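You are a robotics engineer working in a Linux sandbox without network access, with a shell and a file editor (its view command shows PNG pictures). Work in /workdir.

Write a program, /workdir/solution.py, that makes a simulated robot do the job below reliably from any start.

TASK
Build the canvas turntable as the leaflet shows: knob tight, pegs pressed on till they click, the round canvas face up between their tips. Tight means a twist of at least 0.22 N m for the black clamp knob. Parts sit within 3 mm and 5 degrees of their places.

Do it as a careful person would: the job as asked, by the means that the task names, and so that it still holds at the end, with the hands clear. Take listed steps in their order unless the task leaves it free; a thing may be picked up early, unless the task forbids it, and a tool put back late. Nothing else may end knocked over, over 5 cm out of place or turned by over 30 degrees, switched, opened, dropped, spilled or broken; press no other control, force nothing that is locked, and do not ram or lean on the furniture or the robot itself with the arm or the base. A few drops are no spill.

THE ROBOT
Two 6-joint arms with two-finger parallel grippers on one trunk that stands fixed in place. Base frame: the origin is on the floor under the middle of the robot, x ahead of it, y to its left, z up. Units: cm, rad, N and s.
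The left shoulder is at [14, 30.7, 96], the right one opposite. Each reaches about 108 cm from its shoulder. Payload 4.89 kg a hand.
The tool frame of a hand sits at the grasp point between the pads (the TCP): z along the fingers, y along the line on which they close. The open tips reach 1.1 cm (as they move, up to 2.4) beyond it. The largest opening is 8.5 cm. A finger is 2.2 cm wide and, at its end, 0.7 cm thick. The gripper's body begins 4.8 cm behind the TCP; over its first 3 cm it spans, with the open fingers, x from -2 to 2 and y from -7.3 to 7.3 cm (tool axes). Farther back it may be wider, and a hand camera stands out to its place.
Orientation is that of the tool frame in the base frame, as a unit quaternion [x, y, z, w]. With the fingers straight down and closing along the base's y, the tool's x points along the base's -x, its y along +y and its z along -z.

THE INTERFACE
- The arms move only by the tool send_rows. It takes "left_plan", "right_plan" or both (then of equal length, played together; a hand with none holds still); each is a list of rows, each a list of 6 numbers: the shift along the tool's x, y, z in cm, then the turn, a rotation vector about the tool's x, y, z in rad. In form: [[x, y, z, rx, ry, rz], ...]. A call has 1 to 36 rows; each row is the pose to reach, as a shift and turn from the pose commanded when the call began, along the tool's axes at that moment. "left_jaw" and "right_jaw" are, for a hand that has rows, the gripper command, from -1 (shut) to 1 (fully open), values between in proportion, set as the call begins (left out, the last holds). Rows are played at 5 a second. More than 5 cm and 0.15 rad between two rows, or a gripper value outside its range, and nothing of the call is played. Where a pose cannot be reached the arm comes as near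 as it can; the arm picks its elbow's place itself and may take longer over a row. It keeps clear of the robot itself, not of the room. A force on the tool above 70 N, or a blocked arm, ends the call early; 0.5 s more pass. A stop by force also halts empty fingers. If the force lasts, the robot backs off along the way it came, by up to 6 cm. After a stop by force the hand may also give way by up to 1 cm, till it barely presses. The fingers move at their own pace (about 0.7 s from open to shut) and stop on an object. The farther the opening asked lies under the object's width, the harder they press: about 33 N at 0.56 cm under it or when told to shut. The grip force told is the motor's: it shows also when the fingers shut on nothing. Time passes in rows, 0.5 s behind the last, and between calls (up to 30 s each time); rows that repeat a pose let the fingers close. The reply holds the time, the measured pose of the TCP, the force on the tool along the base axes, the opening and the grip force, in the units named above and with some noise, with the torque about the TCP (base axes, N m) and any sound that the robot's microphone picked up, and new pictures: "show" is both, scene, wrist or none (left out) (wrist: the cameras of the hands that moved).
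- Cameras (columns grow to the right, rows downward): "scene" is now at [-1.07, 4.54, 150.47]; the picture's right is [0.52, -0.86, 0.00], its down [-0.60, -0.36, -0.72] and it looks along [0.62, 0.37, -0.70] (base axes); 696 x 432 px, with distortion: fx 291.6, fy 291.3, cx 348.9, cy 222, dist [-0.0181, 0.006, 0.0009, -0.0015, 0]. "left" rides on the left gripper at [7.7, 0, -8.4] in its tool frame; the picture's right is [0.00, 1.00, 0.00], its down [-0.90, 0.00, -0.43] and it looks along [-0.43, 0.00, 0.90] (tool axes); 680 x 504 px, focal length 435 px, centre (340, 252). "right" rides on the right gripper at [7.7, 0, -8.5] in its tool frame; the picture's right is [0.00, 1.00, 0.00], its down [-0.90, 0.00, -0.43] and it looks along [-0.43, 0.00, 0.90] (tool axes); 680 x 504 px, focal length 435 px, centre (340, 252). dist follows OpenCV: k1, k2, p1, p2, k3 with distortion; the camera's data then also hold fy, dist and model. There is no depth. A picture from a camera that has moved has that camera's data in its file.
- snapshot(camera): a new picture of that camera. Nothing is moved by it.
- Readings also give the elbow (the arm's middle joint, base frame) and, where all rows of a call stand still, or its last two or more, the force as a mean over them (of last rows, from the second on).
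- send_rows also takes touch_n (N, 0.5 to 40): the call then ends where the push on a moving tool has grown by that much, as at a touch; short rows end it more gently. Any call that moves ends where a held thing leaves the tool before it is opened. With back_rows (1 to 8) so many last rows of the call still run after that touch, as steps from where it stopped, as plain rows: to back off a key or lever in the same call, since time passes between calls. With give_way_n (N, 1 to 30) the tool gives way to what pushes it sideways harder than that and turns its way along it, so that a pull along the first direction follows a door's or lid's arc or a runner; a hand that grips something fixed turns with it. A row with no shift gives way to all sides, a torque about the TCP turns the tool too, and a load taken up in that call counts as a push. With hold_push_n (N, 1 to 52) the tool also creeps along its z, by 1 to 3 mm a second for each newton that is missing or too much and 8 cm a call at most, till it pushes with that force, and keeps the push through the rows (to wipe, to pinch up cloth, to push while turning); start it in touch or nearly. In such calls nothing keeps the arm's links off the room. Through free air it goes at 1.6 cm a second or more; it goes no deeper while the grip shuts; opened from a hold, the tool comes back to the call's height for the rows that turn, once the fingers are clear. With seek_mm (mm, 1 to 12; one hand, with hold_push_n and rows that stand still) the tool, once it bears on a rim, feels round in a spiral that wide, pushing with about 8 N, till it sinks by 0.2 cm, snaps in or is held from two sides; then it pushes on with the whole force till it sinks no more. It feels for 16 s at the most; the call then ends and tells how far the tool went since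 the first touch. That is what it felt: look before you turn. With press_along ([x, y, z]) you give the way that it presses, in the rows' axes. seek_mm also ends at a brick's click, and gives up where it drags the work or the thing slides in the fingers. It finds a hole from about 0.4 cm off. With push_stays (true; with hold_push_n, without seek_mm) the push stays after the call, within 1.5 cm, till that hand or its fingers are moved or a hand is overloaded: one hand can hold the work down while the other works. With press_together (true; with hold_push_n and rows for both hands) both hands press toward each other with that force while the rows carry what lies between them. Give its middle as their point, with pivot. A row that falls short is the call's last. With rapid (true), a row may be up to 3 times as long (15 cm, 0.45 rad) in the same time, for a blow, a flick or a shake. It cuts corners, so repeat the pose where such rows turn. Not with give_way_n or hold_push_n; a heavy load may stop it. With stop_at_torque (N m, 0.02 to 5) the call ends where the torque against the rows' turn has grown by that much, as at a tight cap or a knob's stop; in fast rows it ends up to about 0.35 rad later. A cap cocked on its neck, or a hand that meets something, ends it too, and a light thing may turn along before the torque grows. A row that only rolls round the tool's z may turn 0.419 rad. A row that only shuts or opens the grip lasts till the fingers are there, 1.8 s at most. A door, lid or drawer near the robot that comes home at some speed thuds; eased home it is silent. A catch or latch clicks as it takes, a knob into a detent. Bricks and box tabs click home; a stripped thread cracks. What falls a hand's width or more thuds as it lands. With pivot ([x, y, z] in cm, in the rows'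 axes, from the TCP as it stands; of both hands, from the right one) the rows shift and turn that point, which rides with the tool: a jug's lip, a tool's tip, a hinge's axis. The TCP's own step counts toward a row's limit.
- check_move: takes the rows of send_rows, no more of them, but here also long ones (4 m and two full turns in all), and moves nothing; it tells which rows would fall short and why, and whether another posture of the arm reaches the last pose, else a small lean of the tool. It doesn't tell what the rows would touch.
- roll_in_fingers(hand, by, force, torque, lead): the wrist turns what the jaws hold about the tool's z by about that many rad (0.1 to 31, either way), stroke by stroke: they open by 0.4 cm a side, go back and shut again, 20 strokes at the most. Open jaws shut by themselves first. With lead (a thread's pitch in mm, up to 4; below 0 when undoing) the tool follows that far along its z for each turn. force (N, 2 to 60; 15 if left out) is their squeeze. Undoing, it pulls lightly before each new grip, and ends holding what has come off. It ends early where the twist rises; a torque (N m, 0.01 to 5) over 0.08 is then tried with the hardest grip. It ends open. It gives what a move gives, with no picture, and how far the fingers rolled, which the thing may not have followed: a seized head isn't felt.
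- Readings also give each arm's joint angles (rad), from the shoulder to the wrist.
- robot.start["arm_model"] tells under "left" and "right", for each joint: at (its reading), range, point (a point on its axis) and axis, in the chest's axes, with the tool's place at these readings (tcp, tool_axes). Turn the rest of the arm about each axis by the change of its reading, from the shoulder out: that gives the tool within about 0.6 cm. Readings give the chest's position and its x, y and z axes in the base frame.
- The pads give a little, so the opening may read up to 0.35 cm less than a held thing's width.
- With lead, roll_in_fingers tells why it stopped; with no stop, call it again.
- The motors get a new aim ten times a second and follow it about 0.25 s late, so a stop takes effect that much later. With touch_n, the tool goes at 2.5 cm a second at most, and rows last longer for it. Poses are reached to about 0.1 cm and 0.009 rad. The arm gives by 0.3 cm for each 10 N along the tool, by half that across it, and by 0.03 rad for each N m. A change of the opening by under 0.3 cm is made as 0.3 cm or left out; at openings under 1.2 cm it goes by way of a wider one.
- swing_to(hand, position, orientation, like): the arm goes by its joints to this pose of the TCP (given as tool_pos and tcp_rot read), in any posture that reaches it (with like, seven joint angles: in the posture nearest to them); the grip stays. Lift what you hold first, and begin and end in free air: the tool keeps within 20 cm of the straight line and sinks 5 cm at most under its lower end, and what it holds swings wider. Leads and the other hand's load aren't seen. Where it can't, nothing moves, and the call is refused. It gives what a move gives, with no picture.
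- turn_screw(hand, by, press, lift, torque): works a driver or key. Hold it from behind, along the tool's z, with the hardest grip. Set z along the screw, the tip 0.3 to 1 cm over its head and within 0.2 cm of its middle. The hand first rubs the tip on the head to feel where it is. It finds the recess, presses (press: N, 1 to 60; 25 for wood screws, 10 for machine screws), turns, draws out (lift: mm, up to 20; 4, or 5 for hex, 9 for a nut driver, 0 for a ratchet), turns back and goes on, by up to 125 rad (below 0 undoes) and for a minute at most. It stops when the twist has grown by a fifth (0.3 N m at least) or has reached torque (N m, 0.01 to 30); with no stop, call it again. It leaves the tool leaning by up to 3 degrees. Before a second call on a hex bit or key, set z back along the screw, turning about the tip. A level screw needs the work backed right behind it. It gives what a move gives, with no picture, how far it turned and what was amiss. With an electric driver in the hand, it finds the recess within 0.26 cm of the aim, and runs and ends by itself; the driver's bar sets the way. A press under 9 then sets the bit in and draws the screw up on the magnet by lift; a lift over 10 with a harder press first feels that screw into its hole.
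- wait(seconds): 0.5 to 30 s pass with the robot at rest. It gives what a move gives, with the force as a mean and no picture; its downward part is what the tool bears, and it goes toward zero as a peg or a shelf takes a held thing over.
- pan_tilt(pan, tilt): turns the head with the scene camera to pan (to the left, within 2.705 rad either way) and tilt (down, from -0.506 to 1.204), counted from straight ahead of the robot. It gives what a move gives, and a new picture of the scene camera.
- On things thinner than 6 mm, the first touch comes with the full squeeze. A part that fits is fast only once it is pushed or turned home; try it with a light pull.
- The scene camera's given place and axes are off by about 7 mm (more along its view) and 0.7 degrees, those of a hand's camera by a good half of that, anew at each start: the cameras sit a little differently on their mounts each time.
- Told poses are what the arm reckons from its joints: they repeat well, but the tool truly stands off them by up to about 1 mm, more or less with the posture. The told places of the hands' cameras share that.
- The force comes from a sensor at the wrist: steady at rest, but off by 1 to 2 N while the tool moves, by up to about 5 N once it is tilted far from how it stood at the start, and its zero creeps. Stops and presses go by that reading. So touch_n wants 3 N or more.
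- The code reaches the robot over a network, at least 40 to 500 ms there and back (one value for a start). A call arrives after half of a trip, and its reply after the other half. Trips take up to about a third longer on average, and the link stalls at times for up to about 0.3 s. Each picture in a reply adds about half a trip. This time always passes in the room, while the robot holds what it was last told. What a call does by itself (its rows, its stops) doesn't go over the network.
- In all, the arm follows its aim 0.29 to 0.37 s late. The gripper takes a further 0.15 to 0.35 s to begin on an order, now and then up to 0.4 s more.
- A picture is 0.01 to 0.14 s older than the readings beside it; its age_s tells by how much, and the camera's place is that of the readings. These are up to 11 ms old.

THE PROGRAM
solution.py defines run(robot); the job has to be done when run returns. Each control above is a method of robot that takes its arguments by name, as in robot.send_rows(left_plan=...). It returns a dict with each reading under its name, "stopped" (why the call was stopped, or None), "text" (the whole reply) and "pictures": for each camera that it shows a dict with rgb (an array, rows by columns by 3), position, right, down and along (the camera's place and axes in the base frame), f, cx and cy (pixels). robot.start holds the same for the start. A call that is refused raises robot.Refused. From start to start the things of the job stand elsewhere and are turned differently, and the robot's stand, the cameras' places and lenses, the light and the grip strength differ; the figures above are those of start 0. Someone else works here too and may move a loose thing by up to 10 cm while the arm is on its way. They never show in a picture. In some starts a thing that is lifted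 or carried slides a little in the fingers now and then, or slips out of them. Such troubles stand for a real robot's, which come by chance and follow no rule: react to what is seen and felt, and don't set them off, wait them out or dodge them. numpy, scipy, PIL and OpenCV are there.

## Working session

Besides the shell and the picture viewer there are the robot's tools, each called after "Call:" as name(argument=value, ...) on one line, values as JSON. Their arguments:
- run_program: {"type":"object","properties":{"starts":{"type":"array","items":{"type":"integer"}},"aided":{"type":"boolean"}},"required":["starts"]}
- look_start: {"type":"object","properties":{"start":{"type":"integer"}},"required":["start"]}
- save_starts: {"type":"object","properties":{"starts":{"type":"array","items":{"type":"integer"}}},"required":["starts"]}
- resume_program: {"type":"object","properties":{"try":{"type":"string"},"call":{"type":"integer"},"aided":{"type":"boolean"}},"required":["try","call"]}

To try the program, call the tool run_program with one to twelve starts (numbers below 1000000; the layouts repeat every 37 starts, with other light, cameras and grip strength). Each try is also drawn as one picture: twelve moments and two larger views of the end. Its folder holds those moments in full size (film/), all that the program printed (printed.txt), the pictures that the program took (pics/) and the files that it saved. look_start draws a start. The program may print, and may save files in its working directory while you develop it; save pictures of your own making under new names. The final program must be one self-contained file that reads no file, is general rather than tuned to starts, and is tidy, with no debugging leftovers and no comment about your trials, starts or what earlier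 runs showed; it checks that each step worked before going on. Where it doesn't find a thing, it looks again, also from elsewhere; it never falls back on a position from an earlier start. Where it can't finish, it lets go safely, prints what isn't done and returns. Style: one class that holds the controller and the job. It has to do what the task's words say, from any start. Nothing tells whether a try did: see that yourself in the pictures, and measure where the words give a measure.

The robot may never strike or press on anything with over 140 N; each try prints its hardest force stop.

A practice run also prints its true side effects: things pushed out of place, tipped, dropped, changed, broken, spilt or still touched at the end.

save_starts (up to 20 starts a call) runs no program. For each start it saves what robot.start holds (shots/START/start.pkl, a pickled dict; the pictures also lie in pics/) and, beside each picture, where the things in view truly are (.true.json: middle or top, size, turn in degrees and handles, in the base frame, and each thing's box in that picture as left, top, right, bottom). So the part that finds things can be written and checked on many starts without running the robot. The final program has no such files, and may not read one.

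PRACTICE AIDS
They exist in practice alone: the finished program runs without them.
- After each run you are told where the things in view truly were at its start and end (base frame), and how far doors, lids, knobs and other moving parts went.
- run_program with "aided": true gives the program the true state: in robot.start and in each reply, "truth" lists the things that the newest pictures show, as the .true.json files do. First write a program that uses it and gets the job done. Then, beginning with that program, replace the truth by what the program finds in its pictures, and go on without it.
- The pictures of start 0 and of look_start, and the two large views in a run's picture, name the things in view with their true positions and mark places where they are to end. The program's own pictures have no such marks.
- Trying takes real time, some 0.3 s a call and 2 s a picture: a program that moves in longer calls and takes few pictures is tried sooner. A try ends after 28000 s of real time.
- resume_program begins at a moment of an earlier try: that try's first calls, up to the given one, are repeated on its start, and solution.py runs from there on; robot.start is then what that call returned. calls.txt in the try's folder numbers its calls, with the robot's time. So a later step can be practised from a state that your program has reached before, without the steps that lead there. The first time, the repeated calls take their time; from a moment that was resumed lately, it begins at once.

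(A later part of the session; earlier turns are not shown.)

```bash
cd /workdir; cp bak/solution27.py solution.py; cat src/a_vision.py
```

```text
"""Builds the canvas turntable with the left hand; the right hand only steadies the platter.

Lengths are in cm, angles in rad, forces in N.  A pose is a 4 x 4 matrix.  Every part is found by
its colour and measured by fitting the edges of its model to a picture of the left hand's camera.
"""
from contextlib import suppress
from itertools import product
from types import SimpleNamespace

import cv2
import numpy as np
from scipy.ndimage import gaussian_filter1d, maximum_filter
from scipy.optimize import least_squares
from scipy.spatial.transform import Rotation

# ---------------------------------------------------------------------------------------- geometry

UP = np.array([0.0, 0.0, 1.0])
CAMERA_PLACE = np.array([7.69, 0.0, -8.455])
CAMERA_AXES = Rotation.from_euler("YZ", [-0.4458, np.pi / 2]).as_matrix()


def pose_of(position=(0, 0, 0), axes=np.eye(3)):
    pose = np.eye(4)
    pose[:3, :3], pose[:3, 3] = axes, position
    return pose


def turn(vector):
    return Rotation.from_rotvec(vector).as_matrix()


def upright(position, yaw=0.0):
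    return pose_of(position, turn(yaw * UP))


def carry(pose, points):
    return np.asarray(points) @ pose[:3, :3].T + pose[:3, 3]


def unit(angle):
    return np.array([np.cos(angle), np.sin(angle), 0.0])


def wrap(angle, period=2 * np.pi):
    return (angle + period / 2) % period - period / 2


def yaw_of(pose):
    return np.arctan2(pose[1, 0], pose[0, 0])


def tilt_of(pose):
    return np.arccos(np.clip(pose[2, 2], -1, 1))


def gap(a, b):
    """Level distance of two points."""
    return np.hypot(a[0] - b[0], a[1] - b[1])


def fingers_down(heading, lean=0.0):
    """Tool axes with the camera facing `heading` and the fingers leaning that way by `lean`."""
    return turn(heading * UP) @ turn([0, -lean, 0]) @ np.diag([-1.0, 1.0, -1.0])


def finger_reach(opening):
    """How far the fingertips stand beyond the TCP."""
    return 2.4 - 5.7 * (1 - np.sqrt(1 - ((opening / 2 - 0.55) / 5.7) ** 2))


def raised(pose, height):
    return pose_of(pose[:3, 3] + height * UP, pose[:3, :3])


def backed(tool, distance):
    """The tool pose drawn back along its fingers."""
    return tool @ pose_of(-distance * UP)


def turned(pose, vector, point):
    """The pose turned by a rotation vector about a point."""
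    return pose_of(point, turn(vector)) @ pose_of(-np.asarray(point)) @ pose


def stretch(start, goal, step=4.0, swing=0.0):
    """Poses along the line from start to goal, which first turn by `swing` about the vertical."""
    shift, axes = goal[:3, 3] - start[:3, 3], start[:3, :3]
    rest = Rotation.from_matrix((turn(swing * UP) @ axes).T @ goal[:3, :3]).as_rotvec()
    count = np.ceil(max(np.linalg.norm(shift) / step, (abs(swing) + np.linalg.norm(rest)) / 0.135) - 1e-6)
    return [pose_of(start[:3, 3] + s * shift, turn(s * swing * UP) @ axes @ turn(s * rest))
            for s in np.arange(1, count + 1) / max(count, 1)]


def way_up(tool, level):
    """Two tool poses on the way to a level: drawn back along the fingers, then up and not leaning."""
    distance = max(level - tool[2, 3], 0) / -tool[2, 2]
    if tool[2, 2] < -0.95:
        return 2 * [backed(tool, distance)]
    out = backed(tool, min(distance, 5))
    return out, pose_of(np.r_[out[:2, 3], max(level, out[2, 3])], fingers_down(yaw_of(tool) + np.pi))


def viewpoint(point, heading, height, ahead, lean=0.0):
    """The tool pose that puts the camera `height` above a point and `ahead` behind it."""
    axes = fingers_down(heading, lean)
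    return pose_of(point + height * UP - ahead * unit(heading) - axes @ CAMERA_PLACE, axes)


# ------------------------------------------------------------------------------------------ models


def model(posts=(), rings=(), slabs=()):
    """Upright cylinders (x, y, r, z0, z1), level circles (x, y, r, z), boxes (yaw, low, high)."""
    return SimpleNamespace(posts=list(posts), rings=list(rings), slabs=list(slabs))


def joined(*pieces):
    """One model of several, each given as (model, height, radius, bearing)."""
    whole = model()
    for piece, z, radius, yaw in pieces:
        pose, shift = upright(radius * unit(yaw), yaw), np.array([radius, 0, z])
        for x, y, r, z0, z1 in piece.posts:
            whole.posts.append((*carry(pose, [x, y, 0])[:2], r, z0 + z, z1 + z))
        for x, y, r, z0 in piece.rings:
            whole.rings.append((*carry(pose, [x, y, 0])[:2], r, z0 + z))
        whole.slabs += [(yaw, low + shift, high + shift) for _, low, high in piece.slabs]
    return whole


def finger_model(opening):
    """Rough boxes round the fingers and their links, in the tool's frame."""
    half, tip = opening / 2, finger_reach(opening)
    boxes = [(1.2, half - 0.08, half + 0.9, 0.05), (1.2, half, half + 1.6, -1.0),
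             (1.7, half + 0.2, half + 2.8, -3.0), (2.0, half + 0.2, 7.5, -4.6)]
    return model(slabs=[(yaw, np.array([-x, y0, -9.0]), np.array([x, y1, tip + end]))
                        for x, y0, y1, end in boxes for yaw in (0, np.pi)])


TABLE, BOARD = 74.0, 74.9
QUARTERS = np.pi / 2 * np.arange(4)
ROWS = np.pi / 4 + QUARTERS
PINS = [radius * unit(row)[:2] for row in ROWS for radius in (3.8, 5.8)]
ARM_RADIUS, STUD_RADIUS = 4.8, 8.3


def hold(width, tips, middle, along=0.0):
    """A way to hold a part: its width there, the height of the fingertips, and the hold's middle."""
    return SimpleNamespace(width=width, span=width + 1.4, tips=tips, depth=middle - tips,
                           middle=np.array([along, 0.0, middle]))


def part(shape, rest, face, colour, held_by=None, seat=0.0, pin=0.0):
    """A model with its origin at the middle of its underside, and what the job needs to know.

    rest: its height as laid out; face: (inner radius, outer radius, height) of the face it is known
    by; colour: ranges of hue, chroma and lightness of that face; seat, pin: its height on the
    turntable, and the top of the pin that it goes over.
    """
    return SimpleNamespace(shape=shape, rest=rest, face=face, colour=colour, hold=held_by,
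                           seat=seat, pin=pin)


ANY = (-9, 9)
PARTS = {
    "foot": part(model([(0, 0, 7.5, 0, 1.2), (0, 0, 0.6, 3.0, 6.25)], [(0, 0, 0.44, 6.4)]),
                 TABLE, (2.5, 7.5, 1.2), ((2.9, 4.1), (0.1, 9), ANY)),
    "washer": part(model([(0, 0, 1.78, 0, 0.4)], [(0, 0, 0.7, 0.4)]),
                   75.7, (0.9, 1.8, 0.4), ((0.77, 1.05), (0.45, 9), ANY), hold(3.6, -0.05, 0.2), 77.0, 80.4),
    "bearing": part(model([(0, 0, 1.58, 0, 1.0)], [(0, 0, r, 1.0) for r in (0.68, 0.91, 1.37)]),
                    BOARD, (0.95, 1.6, 1.0), ((-0.45, 0.5), (0.1, 9), ANY), hold(3.2, 0.2, 0.6), 77.4, 80.4),
    "platter": part(model([(0, 0, 6.98, 2.2, 2.8), (0, 0, 1.3, 2.8, 4.68), (0, 0, 0.39, 4.7, 5.95)]
                          + [(x, y, 0.29, 2.8, 3.88) for x, y in PINS]),
                    75.7, (1.5, 7.0, 2.8), (ANY, (0, 0.14), (-0.6, 9)), hold(2.6, 3.05, 3.9), 78.4, 80.4),
    "arm": part(model([(3.5, 0, 0.3, 0.8, 1.7)], [(x, 0, 0.33, z) for x in (-1, 1) for z in (0, 0.8)],
                      [(0, np.array([-3.2, -1.1, 0]), np.array([5.0, 1.1, 0.8]))]),
                75.7, (0, 1.1, 0.8), ((4.6, 5.45), (0.3, 9), ANY), hold(2.2, 0.08, 0.4), 81.2, 82.4),
    "ring": part(model([(0, 0, 2.89, 0, 1.2)], [(0, 0, 1.36, 1.2)]),
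                 BOARD, (1.6, 2.9, 1.2), ((1.06, 1.4), (0.55, 9), ANY), hold(5.8, 0.2, 0.7), 82.0, 83.1),
    "knob": part(model([(0, 0, 2.05, 0.56, 1.8)], [(0, 0, 0.41, 1.8)]),
                 BOARD, (0.6, 2.08, 1.8), (ANY, (0, 0.16), (-9, -0.55)), hold(4.1, 0.5, 1.2), 84.0, 84.5),
    "peg": part(model([(0, 0, 1.2, 0, 3.7)], [(0, 0, 0.3, 4.7)]),
                BOARD, (0, 1.2, 3.7), ((0.45, 0.88), (0.55, 9), ANY), hold(2.4, 1.0, 2.1), 82.0, 83.0),
    "canvas": part(model([(0, 0, 7.6, 0, 1.6)]),
                   78.9, (0, 7.6, 1.6), (ANY, (0, 0.12), (-0.6, 9)), hold(1.6, 0.0, 0.8), 85.7, 86.7),
}
PEG_ENDS, ARM_STUD, ARM_FACES = hold(4.7, 1.35, 2.35), hold(0.6, 0.92, 1.3, along=3.5), hold(0.8, 0.1, 0.4)
CANVAS_RIM = model([(0, 0, 7.6, 0, 1.2)], [(0, 0, 7.6, 1.33), (0, 0, 7.6, 1.48), (0, 0, 7.48, 1.6)])

# The canvas's rack, and the bounds of the room that the hand may use, from the middle of the rack.
# The boards, and what bears parts on them, are drawn a little low: the fingertips go that far down.
RACK = model(slabs=[(yaw, np.array([-7, 3.6, 0]), np.array([7, 4.4, 4.9])) for yaw in (0, np.pi)])
BOUNDS = model(slabs=[(0, np.array([17, -90, 0]), np.array([90, 120, 40])),
                      (0, np.array([-90, -90, 0]), np.array([90, -16, 12])),
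                      (0, np.array([-23.4, -12, 0]), np.array([8.6, 12, 0.55]))])

# The board with the arms' rails and the posts for washer and platter, from the middle of the rails.
RAILS = model([(x, y, r, 0, z) for x, y in ((15.5, 8.75), (16.5, -3.55)) for r, z in ((1.2, 1.4), (0.6, 2.2))],
              slabs=[(yaw, np.array([2.5, -10.4, 0]), np.array([3.3, 10.4, 1.4])) for yaw in (0, np.pi)]
              + [(0, np.array([-7.5, -12, 0]), np.array([24.5, 12, 0.55]))])


def extent(shape, pose):
    """The low and the high corner of the upright box round a model."""
    points = [r * unit(angle) + (x, y, z) for x, y, r, *heights in shape.posts for z in heights
              for angle in np.arange(0, 6.28, 0.2)]
    points += [turn(yaw * UP) @ corner for yaw, *ends in shape.slabs for corner in product(*zip(*ends))]
    points = carry(pose, points)
    return points.min(0), points.max(0)


def distance_to(shape, points):
    """How far points lie outside a model (below 0: inside), in the model's frame."""
    beyond = [np.c_[np.hypot(*(points[:, :2] - (x, y)).T) - r,
                    np.maximum(z0 - points[:, 2], points[:, 2] - z1)] for x, y, r, z0, z1 in shape.posts]
    for yaw, low, high in shape.slabs:
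        local = points @ turn(yaw * UP)
        beyond.append(np.maximum(low - local, local - high))
    return np.min([np.linalg.norm(np.maximum(b, 0), axis=1) + np.minimum(b.max(1), 0) for b in beyond], 0)


def hand_balls(tool, opening, across):
    """Balls (x, y, z, r) that outline the fingers, hand, camera and wrist; across: the elbow's axis."""
    half, tip = opening / 2, finger_reach(opening)
    balls = np.array([(share * x, side * (half + out), tip - back, 0)
                      for x, out, back in ((1.1, 0, 0), (1.1, 0.8, 0), (1.1, 1.5, 1.5), (1.4, 2.4, 3.2),
                                           (1.9, 3.6, 5), (2.0, 4.5, 7))
                      for share in (-1, -0.5, 0, 0.5, 1) for side in (-1, 1)]
                     + [(8.2, 0, -9.4, 2.9), (0, 0, -9.5, 4.2), (0, 0, -16, 4.2), (0, 0, -24.2, 6)])
    balls[:, :3] = carry(tool, balls[:, :3])
    link = np.cross(across, tool[:3, 2])
    joint = balls[-1] + np.r_[10 * link / np.linalg.norm(link), 0]
    return np.vstack([balls, joint, joint + np.r_[12.7 * across, 0]])


def hidden(shape, points, eye, margin=-0.04):
    """Which of the points the model hides from the eye, all in the model's frame."""
    rays = eye - points + 1e-9
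    result = np.zeros(len(points), bool)
    for x, y, r, z0, z1 in shape.posts:
        ends = (np.array([[z0 - margin], [z1 + margin]]) - points[:, 2]) / rays[:, 2]
        near, far = np.maximum(ends.min(0), 0), np.minimum(ends.max(0), 1)
        off, level = points[:, :2] - (x, y), rays[:, :2]
        along = np.clip(-(off * level).sum(1) / (level * level).sum(1), near, far)
        result |= (far > near) & (np.hypot(*(off + along[:, None] * level).T) < r + margin)
    for yaw, low, high in shape.slabs:
        axes = turn(yaw * UP)
        ends = (np.array([low - margin, high + margin])[:, None] - points @ axes) / (rays @ axes)
        result |= np.maximum(ends.min(0).max(1), 0) < np.minimum(ends.max(0).min(1), 1)
    return result


def outline(shape, eye, spacing):
    """Points and directions along those edges of the model that the eye can see."""
    circles, lines, points, ways = list(shape.rings), [], [], []
    for x, y, r, z0, z1 in shape.posts:
        circles += [(x, y, r, z0), (x, y, r, z1)]
        distance = gap(eye, (x, y))
        if distance > 1.5 * r:
            for side in (-1, 1):
                angle = np.arctan2(eye[1] - y, eye[0] - x) + side * np.arccos(r / distance)
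                foot = np.array([x, y, 0]) + r * unit(angle)
                lines.append((foot + z0 * UP, foot + z1 * UP))
    for yaw, low, high in shape.slabs:
        corners = [turn(yaw * UP) @ [a[0], b[1], 0]
                   for a, b in ((low, low), (high, low), (high, high), (low, high))]
        lines += [(corners[i - 1] + z * UP, corners[i] + z * UP)
                  for i in range(4) for z in (low[2], high[2])]
    for x, y, r, z in circles:
        angles = np.linspace(0, 2 * np.pi, int(np.clip(6.3 * r / spacing, 14, 90)), endpoint=False)
        c, s = np.cos(angles), np.sin(angles)
        points.append(np.c_[x + r * c, y + r * s, z + 0 * c])
        ways.append(np.c_[-s, c, 0 * c])
    for a, b in lines:
        length = np.linalg.norm(b - a)
        seen = np.linalg.norm(np.cross(b - a, eye - a)) / np.linalg.norm(eye - a)
        count = int(min(seen / spacing, 30))
        points.append(a + np.outer((np.arange(count) + 0.5) / max(count, 1), b - a))
        ways.append(np.tile((b - a) / length, (count, 1)))
    points, ways = np.vstack(points), np.vstack(ways)
    shown = ~hidden(shape, points, eye)
    return points[shown], ways[shown]


# ------------------------------------------------------------------------------------------ vision


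def view_of(picture, offset, mount, opening):
    """A picture of the left hand's camera, with its colours and edges worked out.

    offset: how far the camera's told places lie off the tool's readings; mount: the camera's true
    pose, seen from the told one.
    """
    axes = Rotation.from_matrix(np.c_[picture["right"], picture["down"], picture["along"]]).as_matrix()
    told = pose_of(picture["position"] - offset, axes)
    tool = told @ np.linalg.inv(pose_of(CAMERA_PLACE, CAMERA_AXES))
    smooth = cv2.GaussianBlur(picture["rgb"].astype(np.float32), (0, 0), 0.8)
    logs = np.log(smooth + 8)
    tone = np.dstack([logs[..., 0] - logs[..., 1], logs[..., 1] - logs[..., 2], logs.mean(2)])
    grey = (np.abs(tone[..., :2]).max(2) < 0.17) & (tone[..., 2] > 4.2) & (smooth.max(2) < 245)
    if grey.mean() > 0.02:
        tone -= np.median(tone[grey], 0)
    else:
        tone -= (0, 0.04, np.median(tone[..., 2]))
    colour = np.dstack([np.arctan2(tone[..., 1], tone[..., 0]),
                        np.hypot(tone[..., 0], tone[..., 1]), tone[..., 2]])
    slopes = slopes_of(24 * np.sqrt(smooth + 4))
    noise = max(np.median(np.sqrt((slopes ** 2).sum((2, 3)))), 0.8)
    return SimpleNamespace(told=told, camera=told @ mount, tool=tool, f=picture["f"],
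                           centre=np.array([picture["cx"], picture["cy"]]), smooth=smooth,
                           colour=colour, slopes=slopes, noise=noise, edges=edges_of(slopes, noise),
                           blockers=[(finger_model(opening), tool)])
< truncated lines 313-377 >
...ounts = np.ceil(np.asarray(spans) * speed / 1.5)
    while np.prod(2 * counts + 1) > 9000:
        counts = np.floor(counts * 0.9)
    ticks = [np.linspace(-span, span, 2 * int(n) + 1) * (n > 0) for span, n in zip(spans, counts)]
    steps = np.stack(np.meshgrid(*ticks), -1).reshape(-1, 6)
    moved = (pixels[..., None] + change @ steps.T + 0.5).astype(int)
    rows, columns = view.edges.shape
    found = view.edges[moved[:, 1].clip(0, rows - 1), moved[:, 0].clip(0, columns - 1)]
    score = ((normals[:, 0] - 1j * normals[:, 1]) ** 2 @ found).real
    return nudged(pose, steps[score.argmax()])


def edge_offsets(view, pixels, normals, reach):
    """How far along each normal the likeliest edge lies, and how clear it is (0 to 1)."""
    offsets = np.arange(-reach - 1, reach + 1.1, 0.5)
    spots = (pixels[:, None] + offsets[:, None] * normals[:, None]).astype(np.float32)
    slopes = [cv2.remap(np.ascontiguousarray(view.slopes[..., i]), spots[..., 0], spots[..., 1],
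                        cv2.INTER_CUBIC) for i in (0, 1)]
    across = np.linalg.norm(slopes[0] * normals[:, :1, None] + slopes[1] * normals[:, 1:, None], axis=2)
    left, middle, right = across[:, :-2], across[:, 1:-1], across[:, 2:]
    clear = middle ** 2 / (middle ** 2 + (3 * view.noise) ** 2) * (middle > left) * (middle >= right)
    best = (clear * middle ** 0.25 * np.exp(-0.5 * (offsets[1:-1] / reach) ** 2)).argmax(1)
    left, middle, right, clear = (a[np.arange(len(best)), best] for a in (left, middle, right, clear))
    between = 0.25 * (right - left) / np.maximum(2 * middle - left - right, 1e-6)
    return offsets[1:-1][best] + between.clip(-0.5, 0.5), clear


def fit(view, shape, pose, spread, reaches=(3, 2, 1.5, 1.5), others=()):
    """Refines a pose, which may be off by about `spread`; gives it with the share of edges found."""
    spread, total, support = np.asarray(spread, float), np.zeros(6), 0.0
    for reach in reaches:
        found = []
        for seen in (view, *others):
            pixels, normals, change = edge_samples(seen, shape, pose)
            if len(pixels) < 15:
                return pose, 0.0
            found.append((np.einsum("ni,nij->nj", normals, change) * spread,
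                          *edge_offsets(seen, pixels, normals, reach)))
        rows, offsets, clear = map(np.concatenate, zip(*found))
        step, misses = np.zeros(6), offsets
        for _ in range(5):
            weights = clear / (1 + (misses / (0.4 * reach)) ** 2) ** 2
            step = np.linalg.solve(rows.T @ (weights[:, None] * rows) + np.eye(6),
                                   rows.T @ (weights * offsets) - total)
            misses = offsets - rows @ step
        pose, total = nudged(pose, step * spread), total + step
        support = np.mean(clear * np.exp(-0.5 * (misses / 0.9) ** 2))
    return pose, support


def between_ends(view, pose):
    """The pose of the canvas seen edge-on, shifted in its plane to where its two ends show."""
    radius, thickness = 7.64, PARTS["canvas"].face[2]
    eye = carry(np.linalg.inv(pose), view.camera[:3, 3]) * (1, 1, 0)
    middle, half = np.arctan2(-eye[1], -eye[0]), np.arcsin(radius / np.linalg.norm(eye))
    offsets, heights = np.arange(-0.12, 0.12, 0.0005), np.linspace(0.05, thickness - 0.05, 40)
    ends = []
    for angles in (middle - half - offsets, middle + half + offsets):
        spots = eye + radius / np.tan(half) * np.c_[np.cos(angles), np.sin(angles), 0 * angles]
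        pixels = project(view, carry(pose, spots + heights[:, None, None] * UP)).astype(np.float32)
        strip = cv2.remap(24 * np.sqrt(view.smooth + 4), pixels, None, cv2.INTER_CUBIC,
                          borderMode=cv2.BORDER_REPLICATE)
        bands = strip.reshape(10, 4, -1, 3).mean(1)
        slopes = 4 * np.linalg.norm(gaussian_filter1d(bands, 2, axis=1, order=1), axis=2)
        clear = (slopes ** 2 / (slopes ** 2 + (1.5 * view.noise) ** 2)).mean(0)
        likely = clear * np.sqrt(np.sqrt(slopes).mean(0)) * np.exp(-0.5 * (offsets / 0.07) ** 2)
        ends.append(angles[likely.argmax()])
    return pose @ pose_of(eye + radius / np.sin((ends[1] - ends[0]) / 2) * unit(np.mean(ends)))


def face_colour(view, name, pose):
    """The share of a part's face that shows the part's colour, of what is in sight."""
    inner, outer, height = PARTS[name].face
    spots = np.array([(inner + share * (outer - inner)) * unit(angle) + height * UP
                      for share in (0.15, 0.35, 0.6) for angle in np.arange(0, 6.28, 0.3)])
    spots = carry(pose, spots)
    shown = in_sight(view, spots)
    if shown.mean() < 0.3:
        return 0.0
    columns, rows = project(view, spots[shown]).round().astype(int).T
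    return painted(view, PARTS[name].colour)[rows, columns].mean()


def from_above(view, height, cell):
    """The picture laid flat on a level plane: the cells' places, and their pixels for cv2.remap."""
    eye = view.camera[:3, 3]
    drop = eye[2] - height
    middle = eye + 0.7 * drop * view.camera[:3, 2]
    ticks = np.arange(-0.9 * drop, 0.9 * drop, cell)
    places = np.dstack(np.broadcast_arrays(middle[0] + ticks, middle[1] + ticks[:, None], height))
    return places, project(view, places).astype(np.float32)


def round_guesses(view, name, base):
    """Poses at which a circle of the part's size, filled with its colour, shows."""
    inner, outer, height = PARTS[name].face
    radius = 9 if outer < 2 else 14
    cell = outer / radius
    places, pixels = from_above(view, base + height, cell)
    blur = max(0.5 * cell * view.f / (view.camera[2, 3] - base), 0.3)
    flat = cv2.remap(cv2.GaussianBlur(view.smooth, (0, 0), blur), pixels, None, cv2.INTER_LINEAR,
                     borderMode=cv2.BORDER_REPLICATE)
    edges = edges_of(slopes_of(24 * np.sqrt(flat + 4)), view.noise)
    paint = cv2.remap(painted(view, PARTS[name].colour).astype(np.float32), pixels, None,
                      cv2.INTER_LINEAR)
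    ticks = np.arange(-radius - 3, radius + 4)
    spots = ticks + 1j * ticks[:, None]
    rim = np.exp(-0.5 * (np.abs(spots) - radius) ** 2)
    rim = rim / rim.sum() * np.exp(2j * np.angle(spots))
    face = (np.abs(spots) >= inner / cell) & (np.abs(spots) < radius - 1)
    score = cv2.filter2D(edges.real, -1, rim.real) + cv2.filter2D(edges.imag, -1, rim.imag)
    score *= np.minimum(cv2.filter2D(paint, -1, face / face.sum()) / 0.6, 1)
    peaks = (score == maximum_filter(score, radius)) & (score > 0.2)
    return [upright(place - height * UP) for place in places[peaks][np.argsort(-score[peaks])[:7]]]


def arm_guesses(view, base):
    """Poses, either way round, of the purple patches that have an arm's size."""
    places, pixels = from_above(view, base + 0.7, 0.1)
    paint = cv2.remap(painted(view, PARTS["arm"].colour).astype(np.uint8), pixels, None,
                      cv2.INTER_NEAREST)
    guesses = []
    for contour in cv2.findContours(paint, cv2.RETR_EXTERNAL, cv2.CHAIN_APPROX_SIMPLE)[0]:
        middle, sides, angle = cv2.minAreaRect(contour)
        if 72 < max(sides) < 96 and 17 < min(sides) < 36:
            yaw = np.radians(angle) + np.pi / 2 * (sides[1] > sides[0])
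            middle = places[0, 0] + (0.1 * middle[0], 0.1 * middle[1], -0.7)
            guesses += [upright(middle - 0.9 * unit(way), way) for way in (yaw, yaw + np.pi)]
    return guesses


def detect(view, name, base, least=0.55):
    """The level parts of this kind at about this height, best first, each with its support."""
    shape, found = PARTS[name].shape, []
    for guess in arm_guesses(view, base) if name == "arm" else round_guesses(view, name, base):
        slack, twist = max(0.35, PARTS[name].face[1] / 12), 0.0
        if name == "platter":
            guess = sweep(view, shape, guess, [slack, slack, 0, 0, 0, 0])
            guess, slack, twist = best_turn(view, shape, guess), 0.2, 0.04
        elif name == "arm":
            slack, twist = 0.5, 0.03
        pose = sweep(view, shape, guess, [slack, slack, 0, 0, 0, twist])
        pose, support = fit(view, shape, pose, [1, 1, 0.2, 0, 0, twist])
        if support > least and (name == "arm" or face_colour(view, name, pose) > 0.4):
            found.append((support, pose))
    distinct = []
    for support, pose in sorted(found, key=lambda entry: -entry[0]):
        if all(gap(pose[:3, 3], other[:3, 3]) > 2.1 for _, other in distinct):
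            distinct.append((support, pose))
    return distinct


def patch_guesses(view, name, base, known):
    """Poses of a small part lying or leaning at each patch of its colour that isn't a known part's."""
    part, eye = PARTS[name], view.camera[:3, 3]
    places, pixels = from_above(view, base + 1, 0.15)
    paint = cv2.remap(painted(view, part.colour).astype(np.uint8), pixels, None, cv2.INTER_NEAREST)
    for shape, pose in view.blockers[:1] + known:
        back = np.linalg.inv(pose)
        behind = carry(back, eye + 3 * (places[paint > 0] - eye))
        paint[paint > 0] = ~hidden(shape, behind, carry(back, eye), 0.25)
    paint = cv2.morphologyEx(cv2.morphologyEx(paint, cv2.MORPH_OPEN, np.ones((2, 2))),
                             cv2.MORPH_CLOSE, np.ones((15, 15)))
    centre = np.mean(extent(part.shape, np.eye(4)), 0)
    contours = [contour for contour in cv2.findContours(paint, cv2.RETR_EXTERNAL, cv2.CHAIN_APPROX_SIMPLE)[0]
                if (150 if name in ("arm", "peg") else 25) < cv2.contourArea(contour) < 1500]
    guesses = []
    for contour in sorted(contours, key=cv2.contourArea)[-4:]:
        middle, sides, angle = cv2.minAreaRect(contour)
        middle = places[0, 0] + (0.15 * middle[0], 0.15 * middle[1], 0)
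        long = np.radians(angle) + np.pi / 2 * (sides[1] > sides[0])
        if name == "arm":
            turns = product(long + np.array([0, np.pi]), np.linspace(-0.6, 0.6, 7),
                            (-1.57, -0.4, 0, 0.4, 1.57))
        else:
            tilts = (0.1, 0.6, 1.2, 1.57, 1.9) if name == "peg" else (0.8, 1.2, 1.57)
            turns = product(long + np.arange(0, 6.28, np.pi / 6), tilts, (0,))
        guesses += [pose_of(middle, Rotation.from_euler("ZYX", angles).as_matrix()) @ pose_of(-centre)
                    for angles in turns]
    return guesses


def detect_askew(view, name, known, hints):
    """Poses of a part that leans, stands on its edge or rests on something, the best first.

    known: the models and poses of other things that it mustn't be mistaken for; hints: likely poses.
    """
    part, found = PARTS[name], []
    slack = {"arm": [1.0, 0.5, 0, 0, 0, 0.08], "peg": [0.6, 0.4, 0.6, 0, 0, 0]}.get(
        name, 2 * [max(0.4, part.face[1] / 10)] + [0.3 * (part.face[1] < 5), 0, 0, 0])
    free = [1, 1, 1, 0.15, 0.15, 0.1 * (name in ("arm", "platter"))]
    leans = [0 * UP] + [tilt * unit(way) for tilt in (0.15, 0.35, 0.55) for way in np.arange(0, 6.2, 0.79)]
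    for base in (TABLE + 1.2, 78.0, 82.0) + (86.0,) * (name == "canvas"):
        guesses = patch_guesses(view, name, base, known) if part.face[1] < 5 else []
        if name not in ("arm", "peg"):
            guesses += [turned(guess, lean, carry(guess, part.face[2] * UP))
                        for guess in round_guesses(view, name, base)[:2] for lean in leans]
        guesses = [sweep(view, part.shape, guess, slack) for guess in guesses + hints]
        for pose in sorted(guesses, key=lambda guess: -match(view, part.shape, guess))[:5]:
            if name == "platter":
                pose = best_turn(view, part.shape, pose)
            pose, support = fit(view, part.shape, fit(view, part.shape, pose, free, (5, 4, 3, 2))[0], free)
            low, high = extent(part.shape, pose)
            if (support > 0.45 and low[2] > TABLE - 1.5
                    and all(gap((low + high) / 2, np.mean(extent(*other), 0)) > 1.4 for other in known)
                    and (name in ("arm", "peg") or tilt_of(pose) > 0.7 or face_colour(view, name, pose) > 0.4)):
                found.append((match(view, part.shape, pose), pose))
    return [pose for score, pose in sorted(found, key=lambda entry: -entry[0]) if score > 0.4]


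def at_height(view, pose, height):
    """The pose shifted along the line of sight to this height."""
    ray = pose[:3, 3] - view.camera[:3, 3]
    return pose_of(ray * (height - pose[2, 3]) / ray[2]) @ pose


def levelled(view, name, pose, height):
    """The pose of a part that is seen about here, if it lies level at this height."""
    guess = upright(np.r_[at_height(view, pose, height)[:2, 3], height], yaw_of(pose))
    return fit(view, PARTS[name].shape, guess, [1, 1, 0, 0, 0, 0.05 * (name in ("arm", "platter"))])[0]


def seen_twice(view, second, name, guesses):
    """The best pose for two pictures, from guesses made in the first, whose distance is unsure.

    A part is taken to lie level, and on the table or a board, unless another pose fits clearly better.
    """
    part, found = PARTS[name], []
    free = [1, 1, 1, 0.15, 0.15, 0.1 * (name in ("arm", "platter"))]

    def worth(pose):
        return match(view, part.shape, pose) + match(second, part.shape, pose)

    for guess in guesses:
        ray = guess[:3, 3] - view.camera[:3, 3]
        pose = max((pose_of(share * ray) @ guess for share in np.arange(-0.15, 0.15, 0.006)),
                   key=lambda trial: match(second, part.shape, trial))
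        for reaches in ((6, 5, 4, 3), (3, 2, 1.5, 1.5)):
            pose, _ = fit(view, part.shape, pose, free, reaches, [second])
        found.append(pose)
    best = max(found, key=worth)
    options = [(0.0, best), (0.08, levelled(view, name, best, best[2, 3]))]
    options += [(0.14, levelled(view, name, pose, height)) for pose in (best, guesses[-1])
                for height in (part.rest, part.seat, BOARD, TABLE)]
    _, best = max(options, key=lambda option: option[0] + worth(option[1]))
    return flipped_if_bare(view, best) if name == "arm" else best


def flipped_if_bare(view, pose):
    """An arm's pose, turned over if the picture shows plain paint where its stud would be."""
    stud = carry(pose, [(3.5, 0, height) for height in (1.3, 1.5, 1.7)])
    if tilt_of(pose) < 0.8 and in_sight(view, stud).all():
        columns, rows = project(view, stud).round().astype(int).T
        if painted(view, PARTS["arm"].colour)[rows, columns].all():
            return turned(pose, np.pi * pose[:3, 0], carry(pose, 0.4 * UP))
    return pose


def match(view, shape, pose):
    """How well the picture's edges follow the model's, from -1 to 1."""
    pixels, normals, _ = edge_samples(view, shape, pose)
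    if len(pixels) < 15:
        return -1.0
    columns, rows = pixels.round().astype(int).T
    return np.mean(((normals[:, 0] - 1j * normals[:, 1]) ** 2 * view.edges[rows, columns]).real)


def best_turn(view, shape, pose, period=np.pi / 2):
    """The pose turned about its own axis to where the model matches best."""
    turned = [pose @ upright((0, 0, 0), yaw) for yaw in np.arange(0, period, 0.04)]
    return max(turned, key=lambda trial: match(view, shape, trial))
```

```bash
cd /workdir; sed -n 1,420p src/b_job.py
```

```text
def camera_mount(views):
    """The camera's true pose as seen from its told one, from several views of the laid-out arms."""
    marks = np.array([[x, y, 0.8] for x in (-2.5, 4.0) for y in (-0.8, 0.8)])
    rest, mount, error = PARTS["arm"].rest, np.eye(4), np.inf
    for _ in range(2):
        arms, sightings = [], []
        for view in views:
            view.camera = view.told @ mount
            for _, pose in detect(view, "arm", rest):
                same = [i for i, arm in enumerate(arms) if gap(arm[:3, 3], pose[:3, 3]) < 1.6
                        and abs(wrap(yaw_of(arm) - yaw_of(pose))) < 0.1]
                if not same:
                    arms.append(pose)
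                sightings.append((view, (same or [len(arms) - 1])[0],
                                  project(view, carry(pose, marks))))
        if len(sightings) < len(arms) + len(views):
            break

        def misses(values):
            terms = [values[:3] / 2, values[3:6] / 0.035]
            for view, index, pixels in sightings:
                view.camera = view.told @ nudged(np.eye(4), values[:6])
                x, y, yaw = values[6 + 3 * index:9 + 3 * index]
                terms.append((project(view, carry(upright((x, y, rest), yaw), marks)) - pixels).ravel())
            return np.concatenate(terms)

        guess = np.r_[np.zeros(6), np.ravel([(*arm[:2, 3], yaw_of(arm)) for arm in arms])]
        solved = least_squares(misses, guess, loss="soft_l1", f_scale=0.4, x_scale="jac")
        mount, error = nudged(np.eye(4), solved.x[:6]), np.median(np.abs(solved.fun[6:]))
    return mount, error


# --------------------------------------------------------------------------------------------- job

STEPS = ("washer", "bearing", "platter") + 4 * ("arm",) + ("ring", "knob") + 4 * ("peg",) + ("canvas",)
KNOB_TWIST, KNOB_HEIGHT, THREAD_PITCH = 0.34, 83.2, 0.125
CROSSWISE = -0.4  # A part whose axis has a larger cosine with the fingers can't be stood up.
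ARM_SPAN, WALL = 80.5, 25.5  # How far the wrist may go from the shoulder, and to the left of the rails.
STILL = [0.0] * 6


def hold_for(name, pose, axes):
    """How fingers with these axes hold a part: by its sides as usual, or in one of the other ways."""
    along, _, up = np.abs(axes[:, 1] @ pose[:3, :3])
    if name in ("arm", "peg") and up > 0.7:
        return ARM_FACES if name == "arm" else PEG_ENDS
    return ARM_STUD if name == "arm" and along > 0.5 else PARTS[name].hold


def middle_of(name, pose):
    return carry(pose, PARTS[name].hold.middle)


def row_of(step):
    rotation = Rotation.from_matrix(step[:3, :3]).as_rotvec()
    return np.r_[step[:3, 3], rotation * (np.linalg.norm(rotation) > 1e-4)]


class TurntableBuilder:
    """Moves the two arms, keeps track of what the camera has seen, and builds the turntable."""

    def __init__(self, robot):
        self.robot = robot
        self.tools, self.clicked = {}, False
        self.held = self.lost = None
        self.take(robot.start)
        self.offset = robot.start["pictures"]["left"]["position"] - carry(self.tool, CAMERA_PLACE)
        self.mount = np.eye(4)
        self.bases = {hand: np.array(robot.start["arm_model"][hand]["point"][0], float)
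                      for hand in self.tools}
        self.shoulder = self.bases["left"] + robot.start["chest position"]
        self.to_do = list(STEPS)
        self.loose = {name: [] for name in STEPS}
        self.stand = None
        self.pieces = [("foot", 0.0, 0.0, 0.0)]
        self.steadying = False
        self.rack = self.rails = self.homes = None
        self.blocked = []
        self.idle_force = 0.0
        self.canvas_aim = np.zeros(3)

    # Moving

    @property
    def tool(self):
        return self.tools["left"]

    def take(self, reply):
        """Notes the readings of a reply; interrupts the work if they show that a part is lost."""
        self.reading = reply
        self.clicked |= any(line.startswith("heard") and ("snap" in line or "click" in line)
                            for line in reply["text"].splitlines())
        for hand in ("left", "right"):
            self.tools[hand] = pose_of(reply[hand + "_tool_pos"],
                                       Rotation.from_quat(reply[hand + "_tcp_rot"]).as_matrix())
        if self.held and (reply["left_opening"] < max(self.held.hold.width - 0.6, 0.12)
                          or "left the tool" in str(reply.get("stopped"))):
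            name, self.lost, self.held = self.held.name, self.tool @ self.held.grip, None
            raise InterruptedError(f"The {name} slipped from the fingers.")

    def send(self, rows, hand="left", opening=None, **options):
        """Plays rows; tells whether the call was stopped."""
        options[hand + "_plan"] = [[float(value) for value in row] for row in rows]
        if opening is not None:
            options[hand + "_jaw"] = float(np.clip(opening / 4.25 - 1, -1, 1))
        self.take(self.robot.send_rows(**options))
        return bool(self.reading["stopped"])

    def play(self, path, hand="left", opening=None, **options):
        """Takes a hand through the poses in as few calls as may be; tells whether it was stopped."""
        while path:
            back, rows = np.linalg.inv(self.tools[hand]), []
            while path and len(rows) < 36 and (not rows or np.linalg.norm(rows[-1][3:]) < 2.9):
                rows.append(row_of(back @ path[0]))
                path = path[1:]
            if self.send(rows, hand, opening, **options):
                return True
        return False

    def move(self, goal, step=4.0, hand="left", opening=None, **options):
        """A straight move that comes to rest at its goal; tells whether it was stopped."""
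        path = stretch(self.tools[hand], goal, step) + [goal] * 2
        return self.play(path, hand, opening, **options)

    def set_opening(self, opening, hand="left"):
        self.send([STILL], hand, opening)

    def easy_heading(self, point):
        """The heading at which the left wrist is in the middle of its range over this point."""
        x, y = point[:2] - self.bases["left"][:2]
        return np.arctan2(y, x) + np.arcsin(13.3 / max(np.hypot(x, y), 20))

    def wrist_turn(self, point, heading):
        return wrap(heading - self.easy_heading(point))

    def hand_at(self, tool, opening):
        return hand_balls(tool, opening, unit(self.easy_heading(backed(tool, 24.2)[:3, 3]) + np.pi / 2))

    def overreach(self, tool):
        """The level shift by which a tool pose lies beyond the left arm's reach or too near the wall."""
        wrist = self.hand_at(tool, 0)[-3:, :3]
        x, y, z = wrist[-1] - self.shoulder
        shift = max(np.hypot(x, y) - np.sqrt(ARM_SPAN ** 2 - z ** 2), 0) * unit(np.arctan2(y, x))
        if self.rails is not None:
            shift += max(carry(np.linalg.inv(self.rails), wrist)[:, 1].max() - WALL, 0) * self.rails[:3, 1]
        return shift

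    def travel(self, goal, opening=None, **options):
        """Goes over everything to a fingers-down pose, the way round that the wrist allows."""
        self.fingers_down_again()
        for _ in range(3):
            start = self.tool
            reach = max(self.held.grip[2, 3] + 0.5, 2.4) if self.held else 2.4
            level = max(81.8, self.top_height()) + 2.2 + reach
            if gap(start[:3, 3], goal[:3, 3]) < 1.0 and min(tilt_of(start), tilt_of(goal)) > 3:
                level = min(level, max(start[2, 3], goal[2, 3]))
            joints = self.reading["left_joint angles"]
            now = joints[6] - joints[0]
            now += wrap(yaw_of(start) + np.pi - now)
            then = self.easy_heading(goal[:3, 3]) + self.wrist_turn(goal[:3, 3], yaw_of(goal) + np.pi)
            (out, up), (near, over) = way_up(start, level), way_up(goal, level)
            path = (stretch(start, out, 3) + stretch(out, up, 3) + stretch(up, over, 4, then - now)
                    + stretch(over, near, 3) + stretch(near, goal, 3) + [goal] * 2)
            path = [pose_of(-self.overreach(pose)) @ pose for pose in path]
            stopped = self.play(path, opening=opening, **options)
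            if stopped or np.linalg.norm(self.tool[:3, 3] - path[-1][:3, 3]) < 0.8:
                break
        return np.linalg.norm(self.tool[:3, 3] - goal[:3, 3]) < 0.8

    def swing(self, goal, posture):
        self.take(self.robot.swing_to(
            hand="left", position=goal[:3, 3].tolist(), like=posture,
            orientation=Rotation.from_matrix(goal[:3, :3]).as_quat().tolist()))

    def push(self, force, rows=5, goal=None, **options):
        """Presses straight down with this force, and makes a small step to a goal meanwhile."""
        row = STILL if goal is None else row_of(np.linalg.inv(self.tool) @ goal)
        self.send([row] * rows, hold_push_n=force, press_along=(-UP @ self.tool[:3, :3]).tolist(), **options)

    def ease_off(self):
        """Takes away the push that the arm's spring still holds."""
        for _ in range(4):
            force = self.reading["left_ft_force"][2] - self.idle_force
            if force < 2.5:
                break
            self.play([raised(self.tool, 0.032 * force)] * 3)

    def park_right_hand(self):
        goal = pose_of(self.bases["right"] + (36, 20, 108), fingers_down(0))
        self.move(goal, hand="right")

    # Seeing

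    def look(self):
        picture = self.robot.snapshot(camera="left")["pictures"]["left"]
        view = view_of(picture, self.offset, self.mount, self.reading["left_opening"])
        self.tools["left"] = view.tool
        return view

    def built(self, pieces=None):
        """The model of the turntable so far, in the frame of its stand."""
        return joined(*((PARTS[name].shape, *place) for name, *place in pieces or self.pieces))

    def has(self, name):
        return sum(piece[0] == name for piece in self.pieces)

    def top_height(self):
        return TABLE + max(post[4] for post in self.built().posts) + (1.0 if self.has("peg") else 0.2)

    def in_work_zone(self, pose):
        """Whether this lies beside or before the foot, and not toward the leaflet behind it."""
        foot = self.stand[:3, 3]
        outward = unit(np.arctan2(foot[1], foot[0]))
        return (pose[:3, 3] - foot) @ outward < 19 and gap(pose[:3, 3], foot) < 56

    def missing(self, name):
        return len(self.loose[name]) < self.to_do.count(name)

    def record(self, view, wanted=None, hints=()):
        """Brings the places of the loose parts up to date with a picture."""
        before = list(view.blockers)
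        for name in set(self.to_do):
            part = PARTS[name]
            if wanted and name != wanted and part.face[1] > 5:
                continue
            view.blockers = before + [(self.built(), self.stand)]
            if self.rack is not None and name != "canvas":
                view.blockers += [(RACK, self.rack)]
                view.blockers += [(PARTS["canvas"].shape, pose) for pose in self.loose["canvas"]]
            heights = {part.rest, BOARD, TABLE} if name == wanted else {part.rest}
            found = sorted((entry for height in heights for entry in detect(view, name, height)),
                           key=lambda entry: -entry[0])
            circle = np.array([(part.face[1] + 3 * (name == "arm")) * unit(angle) + part.face[2] * UP
                               for angle in np.arange(0, 6.28, 0.4)])
            unseen = [pose for pose in self.loose[name] if not in_sight(view, carry(pose, circle)).all()]
            self.loose[name] = []
            self.note(name, [pose for _, pose in found] + unseen)
            if name == wanted and self.missing(name):
                self.note(name, self.askew(view, name, hints)[:1])
        view.blockers = before

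    def askew(self, view, name, hints):
        """Poses of a part of this kind that isn't yet known and doesn't lie as it was laid out."""
        known = [(kind, pose) for kind, places in self.loose.items() for pose in places]
        known += [(piece[0], self.place_of(piece)) for piece in self.pieces if piece[0] == name]
        known = [(PARTS[kind].shape, pose) for kind, pose in known if PARTS[kind].face[1] < 5]
        return [pose for pose in detect_askew(view, name, known, list(hints)) if self.in_work_zone(pose)]

    def note(self, name, poses):
        for pose in poses:
            if self.in_work_zone(pose) and all(gap(pose[:3, 3], other[:3, 3]) > 2.1
                                               for other in self.loose[name]):
                self.loose[name].append(pose)

    def forget(self, name, pose):
        self.loose[name] = [other for other in self.loose[name] if gap(other[:3, 3], pose[:3, 3]) > 2]

    def overlook(self, point):
        """A picture from high above a point of the table."""
        heading = np.arctan2(point[1], point[0])
        self.travel(viewpoint(np.r_[point[:2], TABLE], heading, 46, 5, -0.2), opening=8.5)
        return self.look()

    def spots_round(self, point):
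        """Spots over the table, beside a point and before it, as the robot sees it."""
        outward = np.arctan2(point[1], point[0])
        return [point + ahead * unit(outward) + aside * unit(outward + np.pi / 2) for ahead, aside in
                ((-2, -22), (-2, 24), (0, 0), (-14, 0), (-12, -36), (-12, 36), (8, 14), (6, -12))]

    def find_foot(self):
        """Looks for the foot where the head faces the table, and round there."""
        scene = self.robot.start["pictures"]["scene"]
        eye, along = np.asarray(scene["position"]), np.asarray(scene["along"])
        aim = eye + along * (TABLE - eye[2]) / along[2]
        aim[:2] *= min(1, 80 / np.hypot(*aim[:2]))
        for spot in [aim] + self.spots_round(aim):
            found = detect(self.overlook(spot), "foot", TABLE)
            if found:
                self.stand = upright(np.r_[found[0][1][:2, 3], TABLE])
                return
        raise RuntimeError("the foot isn't to be seen")

    def survey(self):
        """Finds all parts from above, and calibrates the camera on the arms."""
        views = []
        for spot in self.spots_round(self.stand[:3, 3]):
            views.append(self.overlook(spot))
            self.record(views[-1])
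            if all(len(places) >= STEPS.count(name) for name, places in self.loose.items()):
                break
        if len(self.loose["arm"]) < 2 or not self.loose["peg"] or not self.loose["canvas"]:
            raise RuntimeError("the parts aren't to be seen")
        self.calibrate()
        for view in views:
            view.camera = view.told @ self.mount
            self.record(view)
        pegs = np.median([pose[:3, 3] for pose in self.loose["peg"]], 0)
        canvas = self.loose["canvas"][0][:3, 3]
        self.rack = upright(np.r_[canvas[:2], TABLE], np.arctan2(*(canvas - pegs)[1::-1]))
        arms = [carry(pose, (0.9, 0, 0)) for pose in self.loose["arm"]]
        lengthwise = yaw_of(self.rack) + np.median([wrap(yaw_of(pose) - yaw_of(self.rack), np.pi)
                                                    for pose in self.loose["arm"]])
        self.rails = upright(np.r_[np.median(arms, 0)[:2], TABLE], lengthwise)
        self.homes = {name: list(places) for name, places in self.loose.items()}

    def calibrate(self):
        middle = np.median([pose[:3, 3] for pose in self.loose["arm"]], 0)
        for attempt in range(2):
            views = []
            for swing, height, aside in ((0, 30, -9), (1.3, 32, 0), (2.5, 21, 0), (0.2, 17, 0),
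                                         (-1.3, 24, 0), (-2.5, 30, -9)):
                heading = self.easy_heading(middle) + swing - 0.2 * attempt
                point = middle + aside * unit(heading + np.pi / 2)
                self.travel(viewpoint(point, heading, height, 0.27 * height))
                views.append(self.look())
            self.mount, error = camera_mount(views)
            if error < 0.8:
                return
        raise RuntimeError("the hand camera can't be calibrated")

    def follow(self, view, wide=False):
        """Measures where the turntable stands and how its platter is turned; tells whether it could."""
        spins = self.has("platter")
        shape = self.built(self.pieces[3:] if spins else None)
        twist = 0.1 if spins else 0.0
        guesses = [self.stand]
        if wide:
            name = "platter" if spins else "foot"
            height = PARTS[name].seat or TABLE
            guesses += [upright(np.r_[guess[:2, 3], TABLE], yaw_of(self.stand))
                        for guess in round_guesses(view, name, height)[:3]]
        best, support = None, 0.55
        for guess in guesses:
            if wide and spins:
                guess = best_turn(view, shape, sweep(view, shape, guess, [0.6, 0.6, 0, 0, 0, 0]),
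                                  2 * np.pi if self.has("arm") else np.pi / 2)
            pose = sweep(view, shape, guess, [0.7 - 4 * twist] * 2 + [0, 0, 0, twist])
            pose, share = fit(view, shape, pose, [1, 1, 0, 0, 0, twist])
            if share > support:
                best, support = pose, share
        if best is not None:
            self.stand = best
        return best is not None

    def shows(self, view, piece):
        """1 if the picture shows this piece in its place, -1 if it shows the place empty, else 0."""
        part, pose = PARTS[piece[0]], self.place_of(piece)
        if not in_sight(view, carry(pose, [part.face[2] * UP]))[0]:
            return 0
        return np.sign(match(view, part.shape, sweep(view, part.shape, pose, [0.2, 0.2, 0, 0, 0, 0])) - 0.42)

    def settle_quarter(self, view):
        """Of the platter's quarter turns, takes the one that puts its arms or pegs where they show."""
        pieces = [piece for piece in self.pieces if piece[0] == ("peg" if self.has("peg") else "arm")]
        votes = [sum(self.shows(view, (*piece[:3], piece[3] + quarter)) for piece in pieces)
                 for quarter in QUARTERS]
        self.stand = self.stand @ upright((0, 0, 0), QUARTERS[np.argmax(votes)])

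    def look_at_turntable(self, heading, aim=(0, 0, 0)):
        """Looks at the turntable, and at the held part; gives the picture once the platter rests."""
        height = 22 if self.has("platter") else 20
        ahead = -0.3 if self.held and self.held.name == "platter" else 5
        for attempt in range(6):
            point = carry(self.stand, 0.5 * np.asarray(aim))
            point[2] = 81.2 if self.has("platter") else 78.4
            if attempt in (2, 4):
                self.travel(viewpoint(point, heading + 0.3 * attempt - 0.9, 40, 2 * ahead - 1))
            else:
                self.travel(viewpoint(point, heading, height, ahead))
            view, before = self.look(), self.stand
            view.blockers += [(PARTS[name].shape, pose) for name, places in self.loose.items()
                              for pose in places if gap(pose[:3, 3], self.stand[:3, 3]) < 10]
            if self.held:
                self.measure_grip(view)
            if self.follow(view) or self.follow(view, wide=True):
                self.settle_quarter(view)
                if (attempt not in (2, 4) and gap(before[:3, 3], self.stand[:3, 3]) < 1.5
                        and abs(wrap(yaw_of(before) - yaw_of(self.stand))) < 0.04):
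                    return view
        raise RuntimeError("the turntable isn't to be seen at rest")

    def measure_grip(self, view):
        """Measures how the held part sits between the fingers; tells whether it could."""
        held = self.held
        shape, expected = PARTS[held.name].shape, view.tool @ held.grip
        twist = 0.02 if held.name in ("arm", "platter") else 0.0
        if held.name == "canvas":
            free = [0, 0, 0.1, 0.005, 0.005, 0]
            flat = view.tool @ self.canvas_grip(held.grip[:3, 3])
            pose = sweep(view, CANVAS_RIM, flat, [0, 0, 0.25, 0.008, 0.008, 0])
            pose = between_ends(view, fit(view, CANVAS_RIM, pose, free)[0])
            pose, support = fit(view, CANVAS_RIM, pose, free)
            sure = support > 0.25
        else:
            free = [0.5, 0.2, 0.5, 0.01, 0.1, twist]
            pose = sweep(view, shape, expected, [0.4, 0.2, 0, 0, 0, 0])
            pose, _ = fit(view, shape, pose, [0.5, 0.2, 0, 0, 0, twist])
            slid, support = fit(view, shape, pose, free)
            change = np.linalg.inv(pose) @ slid
            if abs(change[2, 3]) > 0.14 or tilt_of(change) > 0.045:
                pose = slid
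            for tilts in ([0.0], np.linspace(-0.6, 0.6, 13)):
                for tilt in tilts if support < 0.6 else ():
                    trial = turned(expected, tilt * expected[:3, 1], carry(expected, held.hold.middle))
                    trial = sweep(view, shape, trial, [1.2, 0, 0.9, 0, 0, 0])
                    trial, share = fit(view, shape, trial, free)
                    if share > support + 0.03:
                        pose, support = trial, share
            sure = support > 0.4
        if sure:
            held.grip = np.linalg.inv(view.tool) @ pose
        view.blockers.append((shape, view.tool @ held.grip))
        return sure

    # Picking up

    def turn_of(self, pose):
        """Parts are taken from the turntable outward; one that lies askew off it waits for more room."""
```

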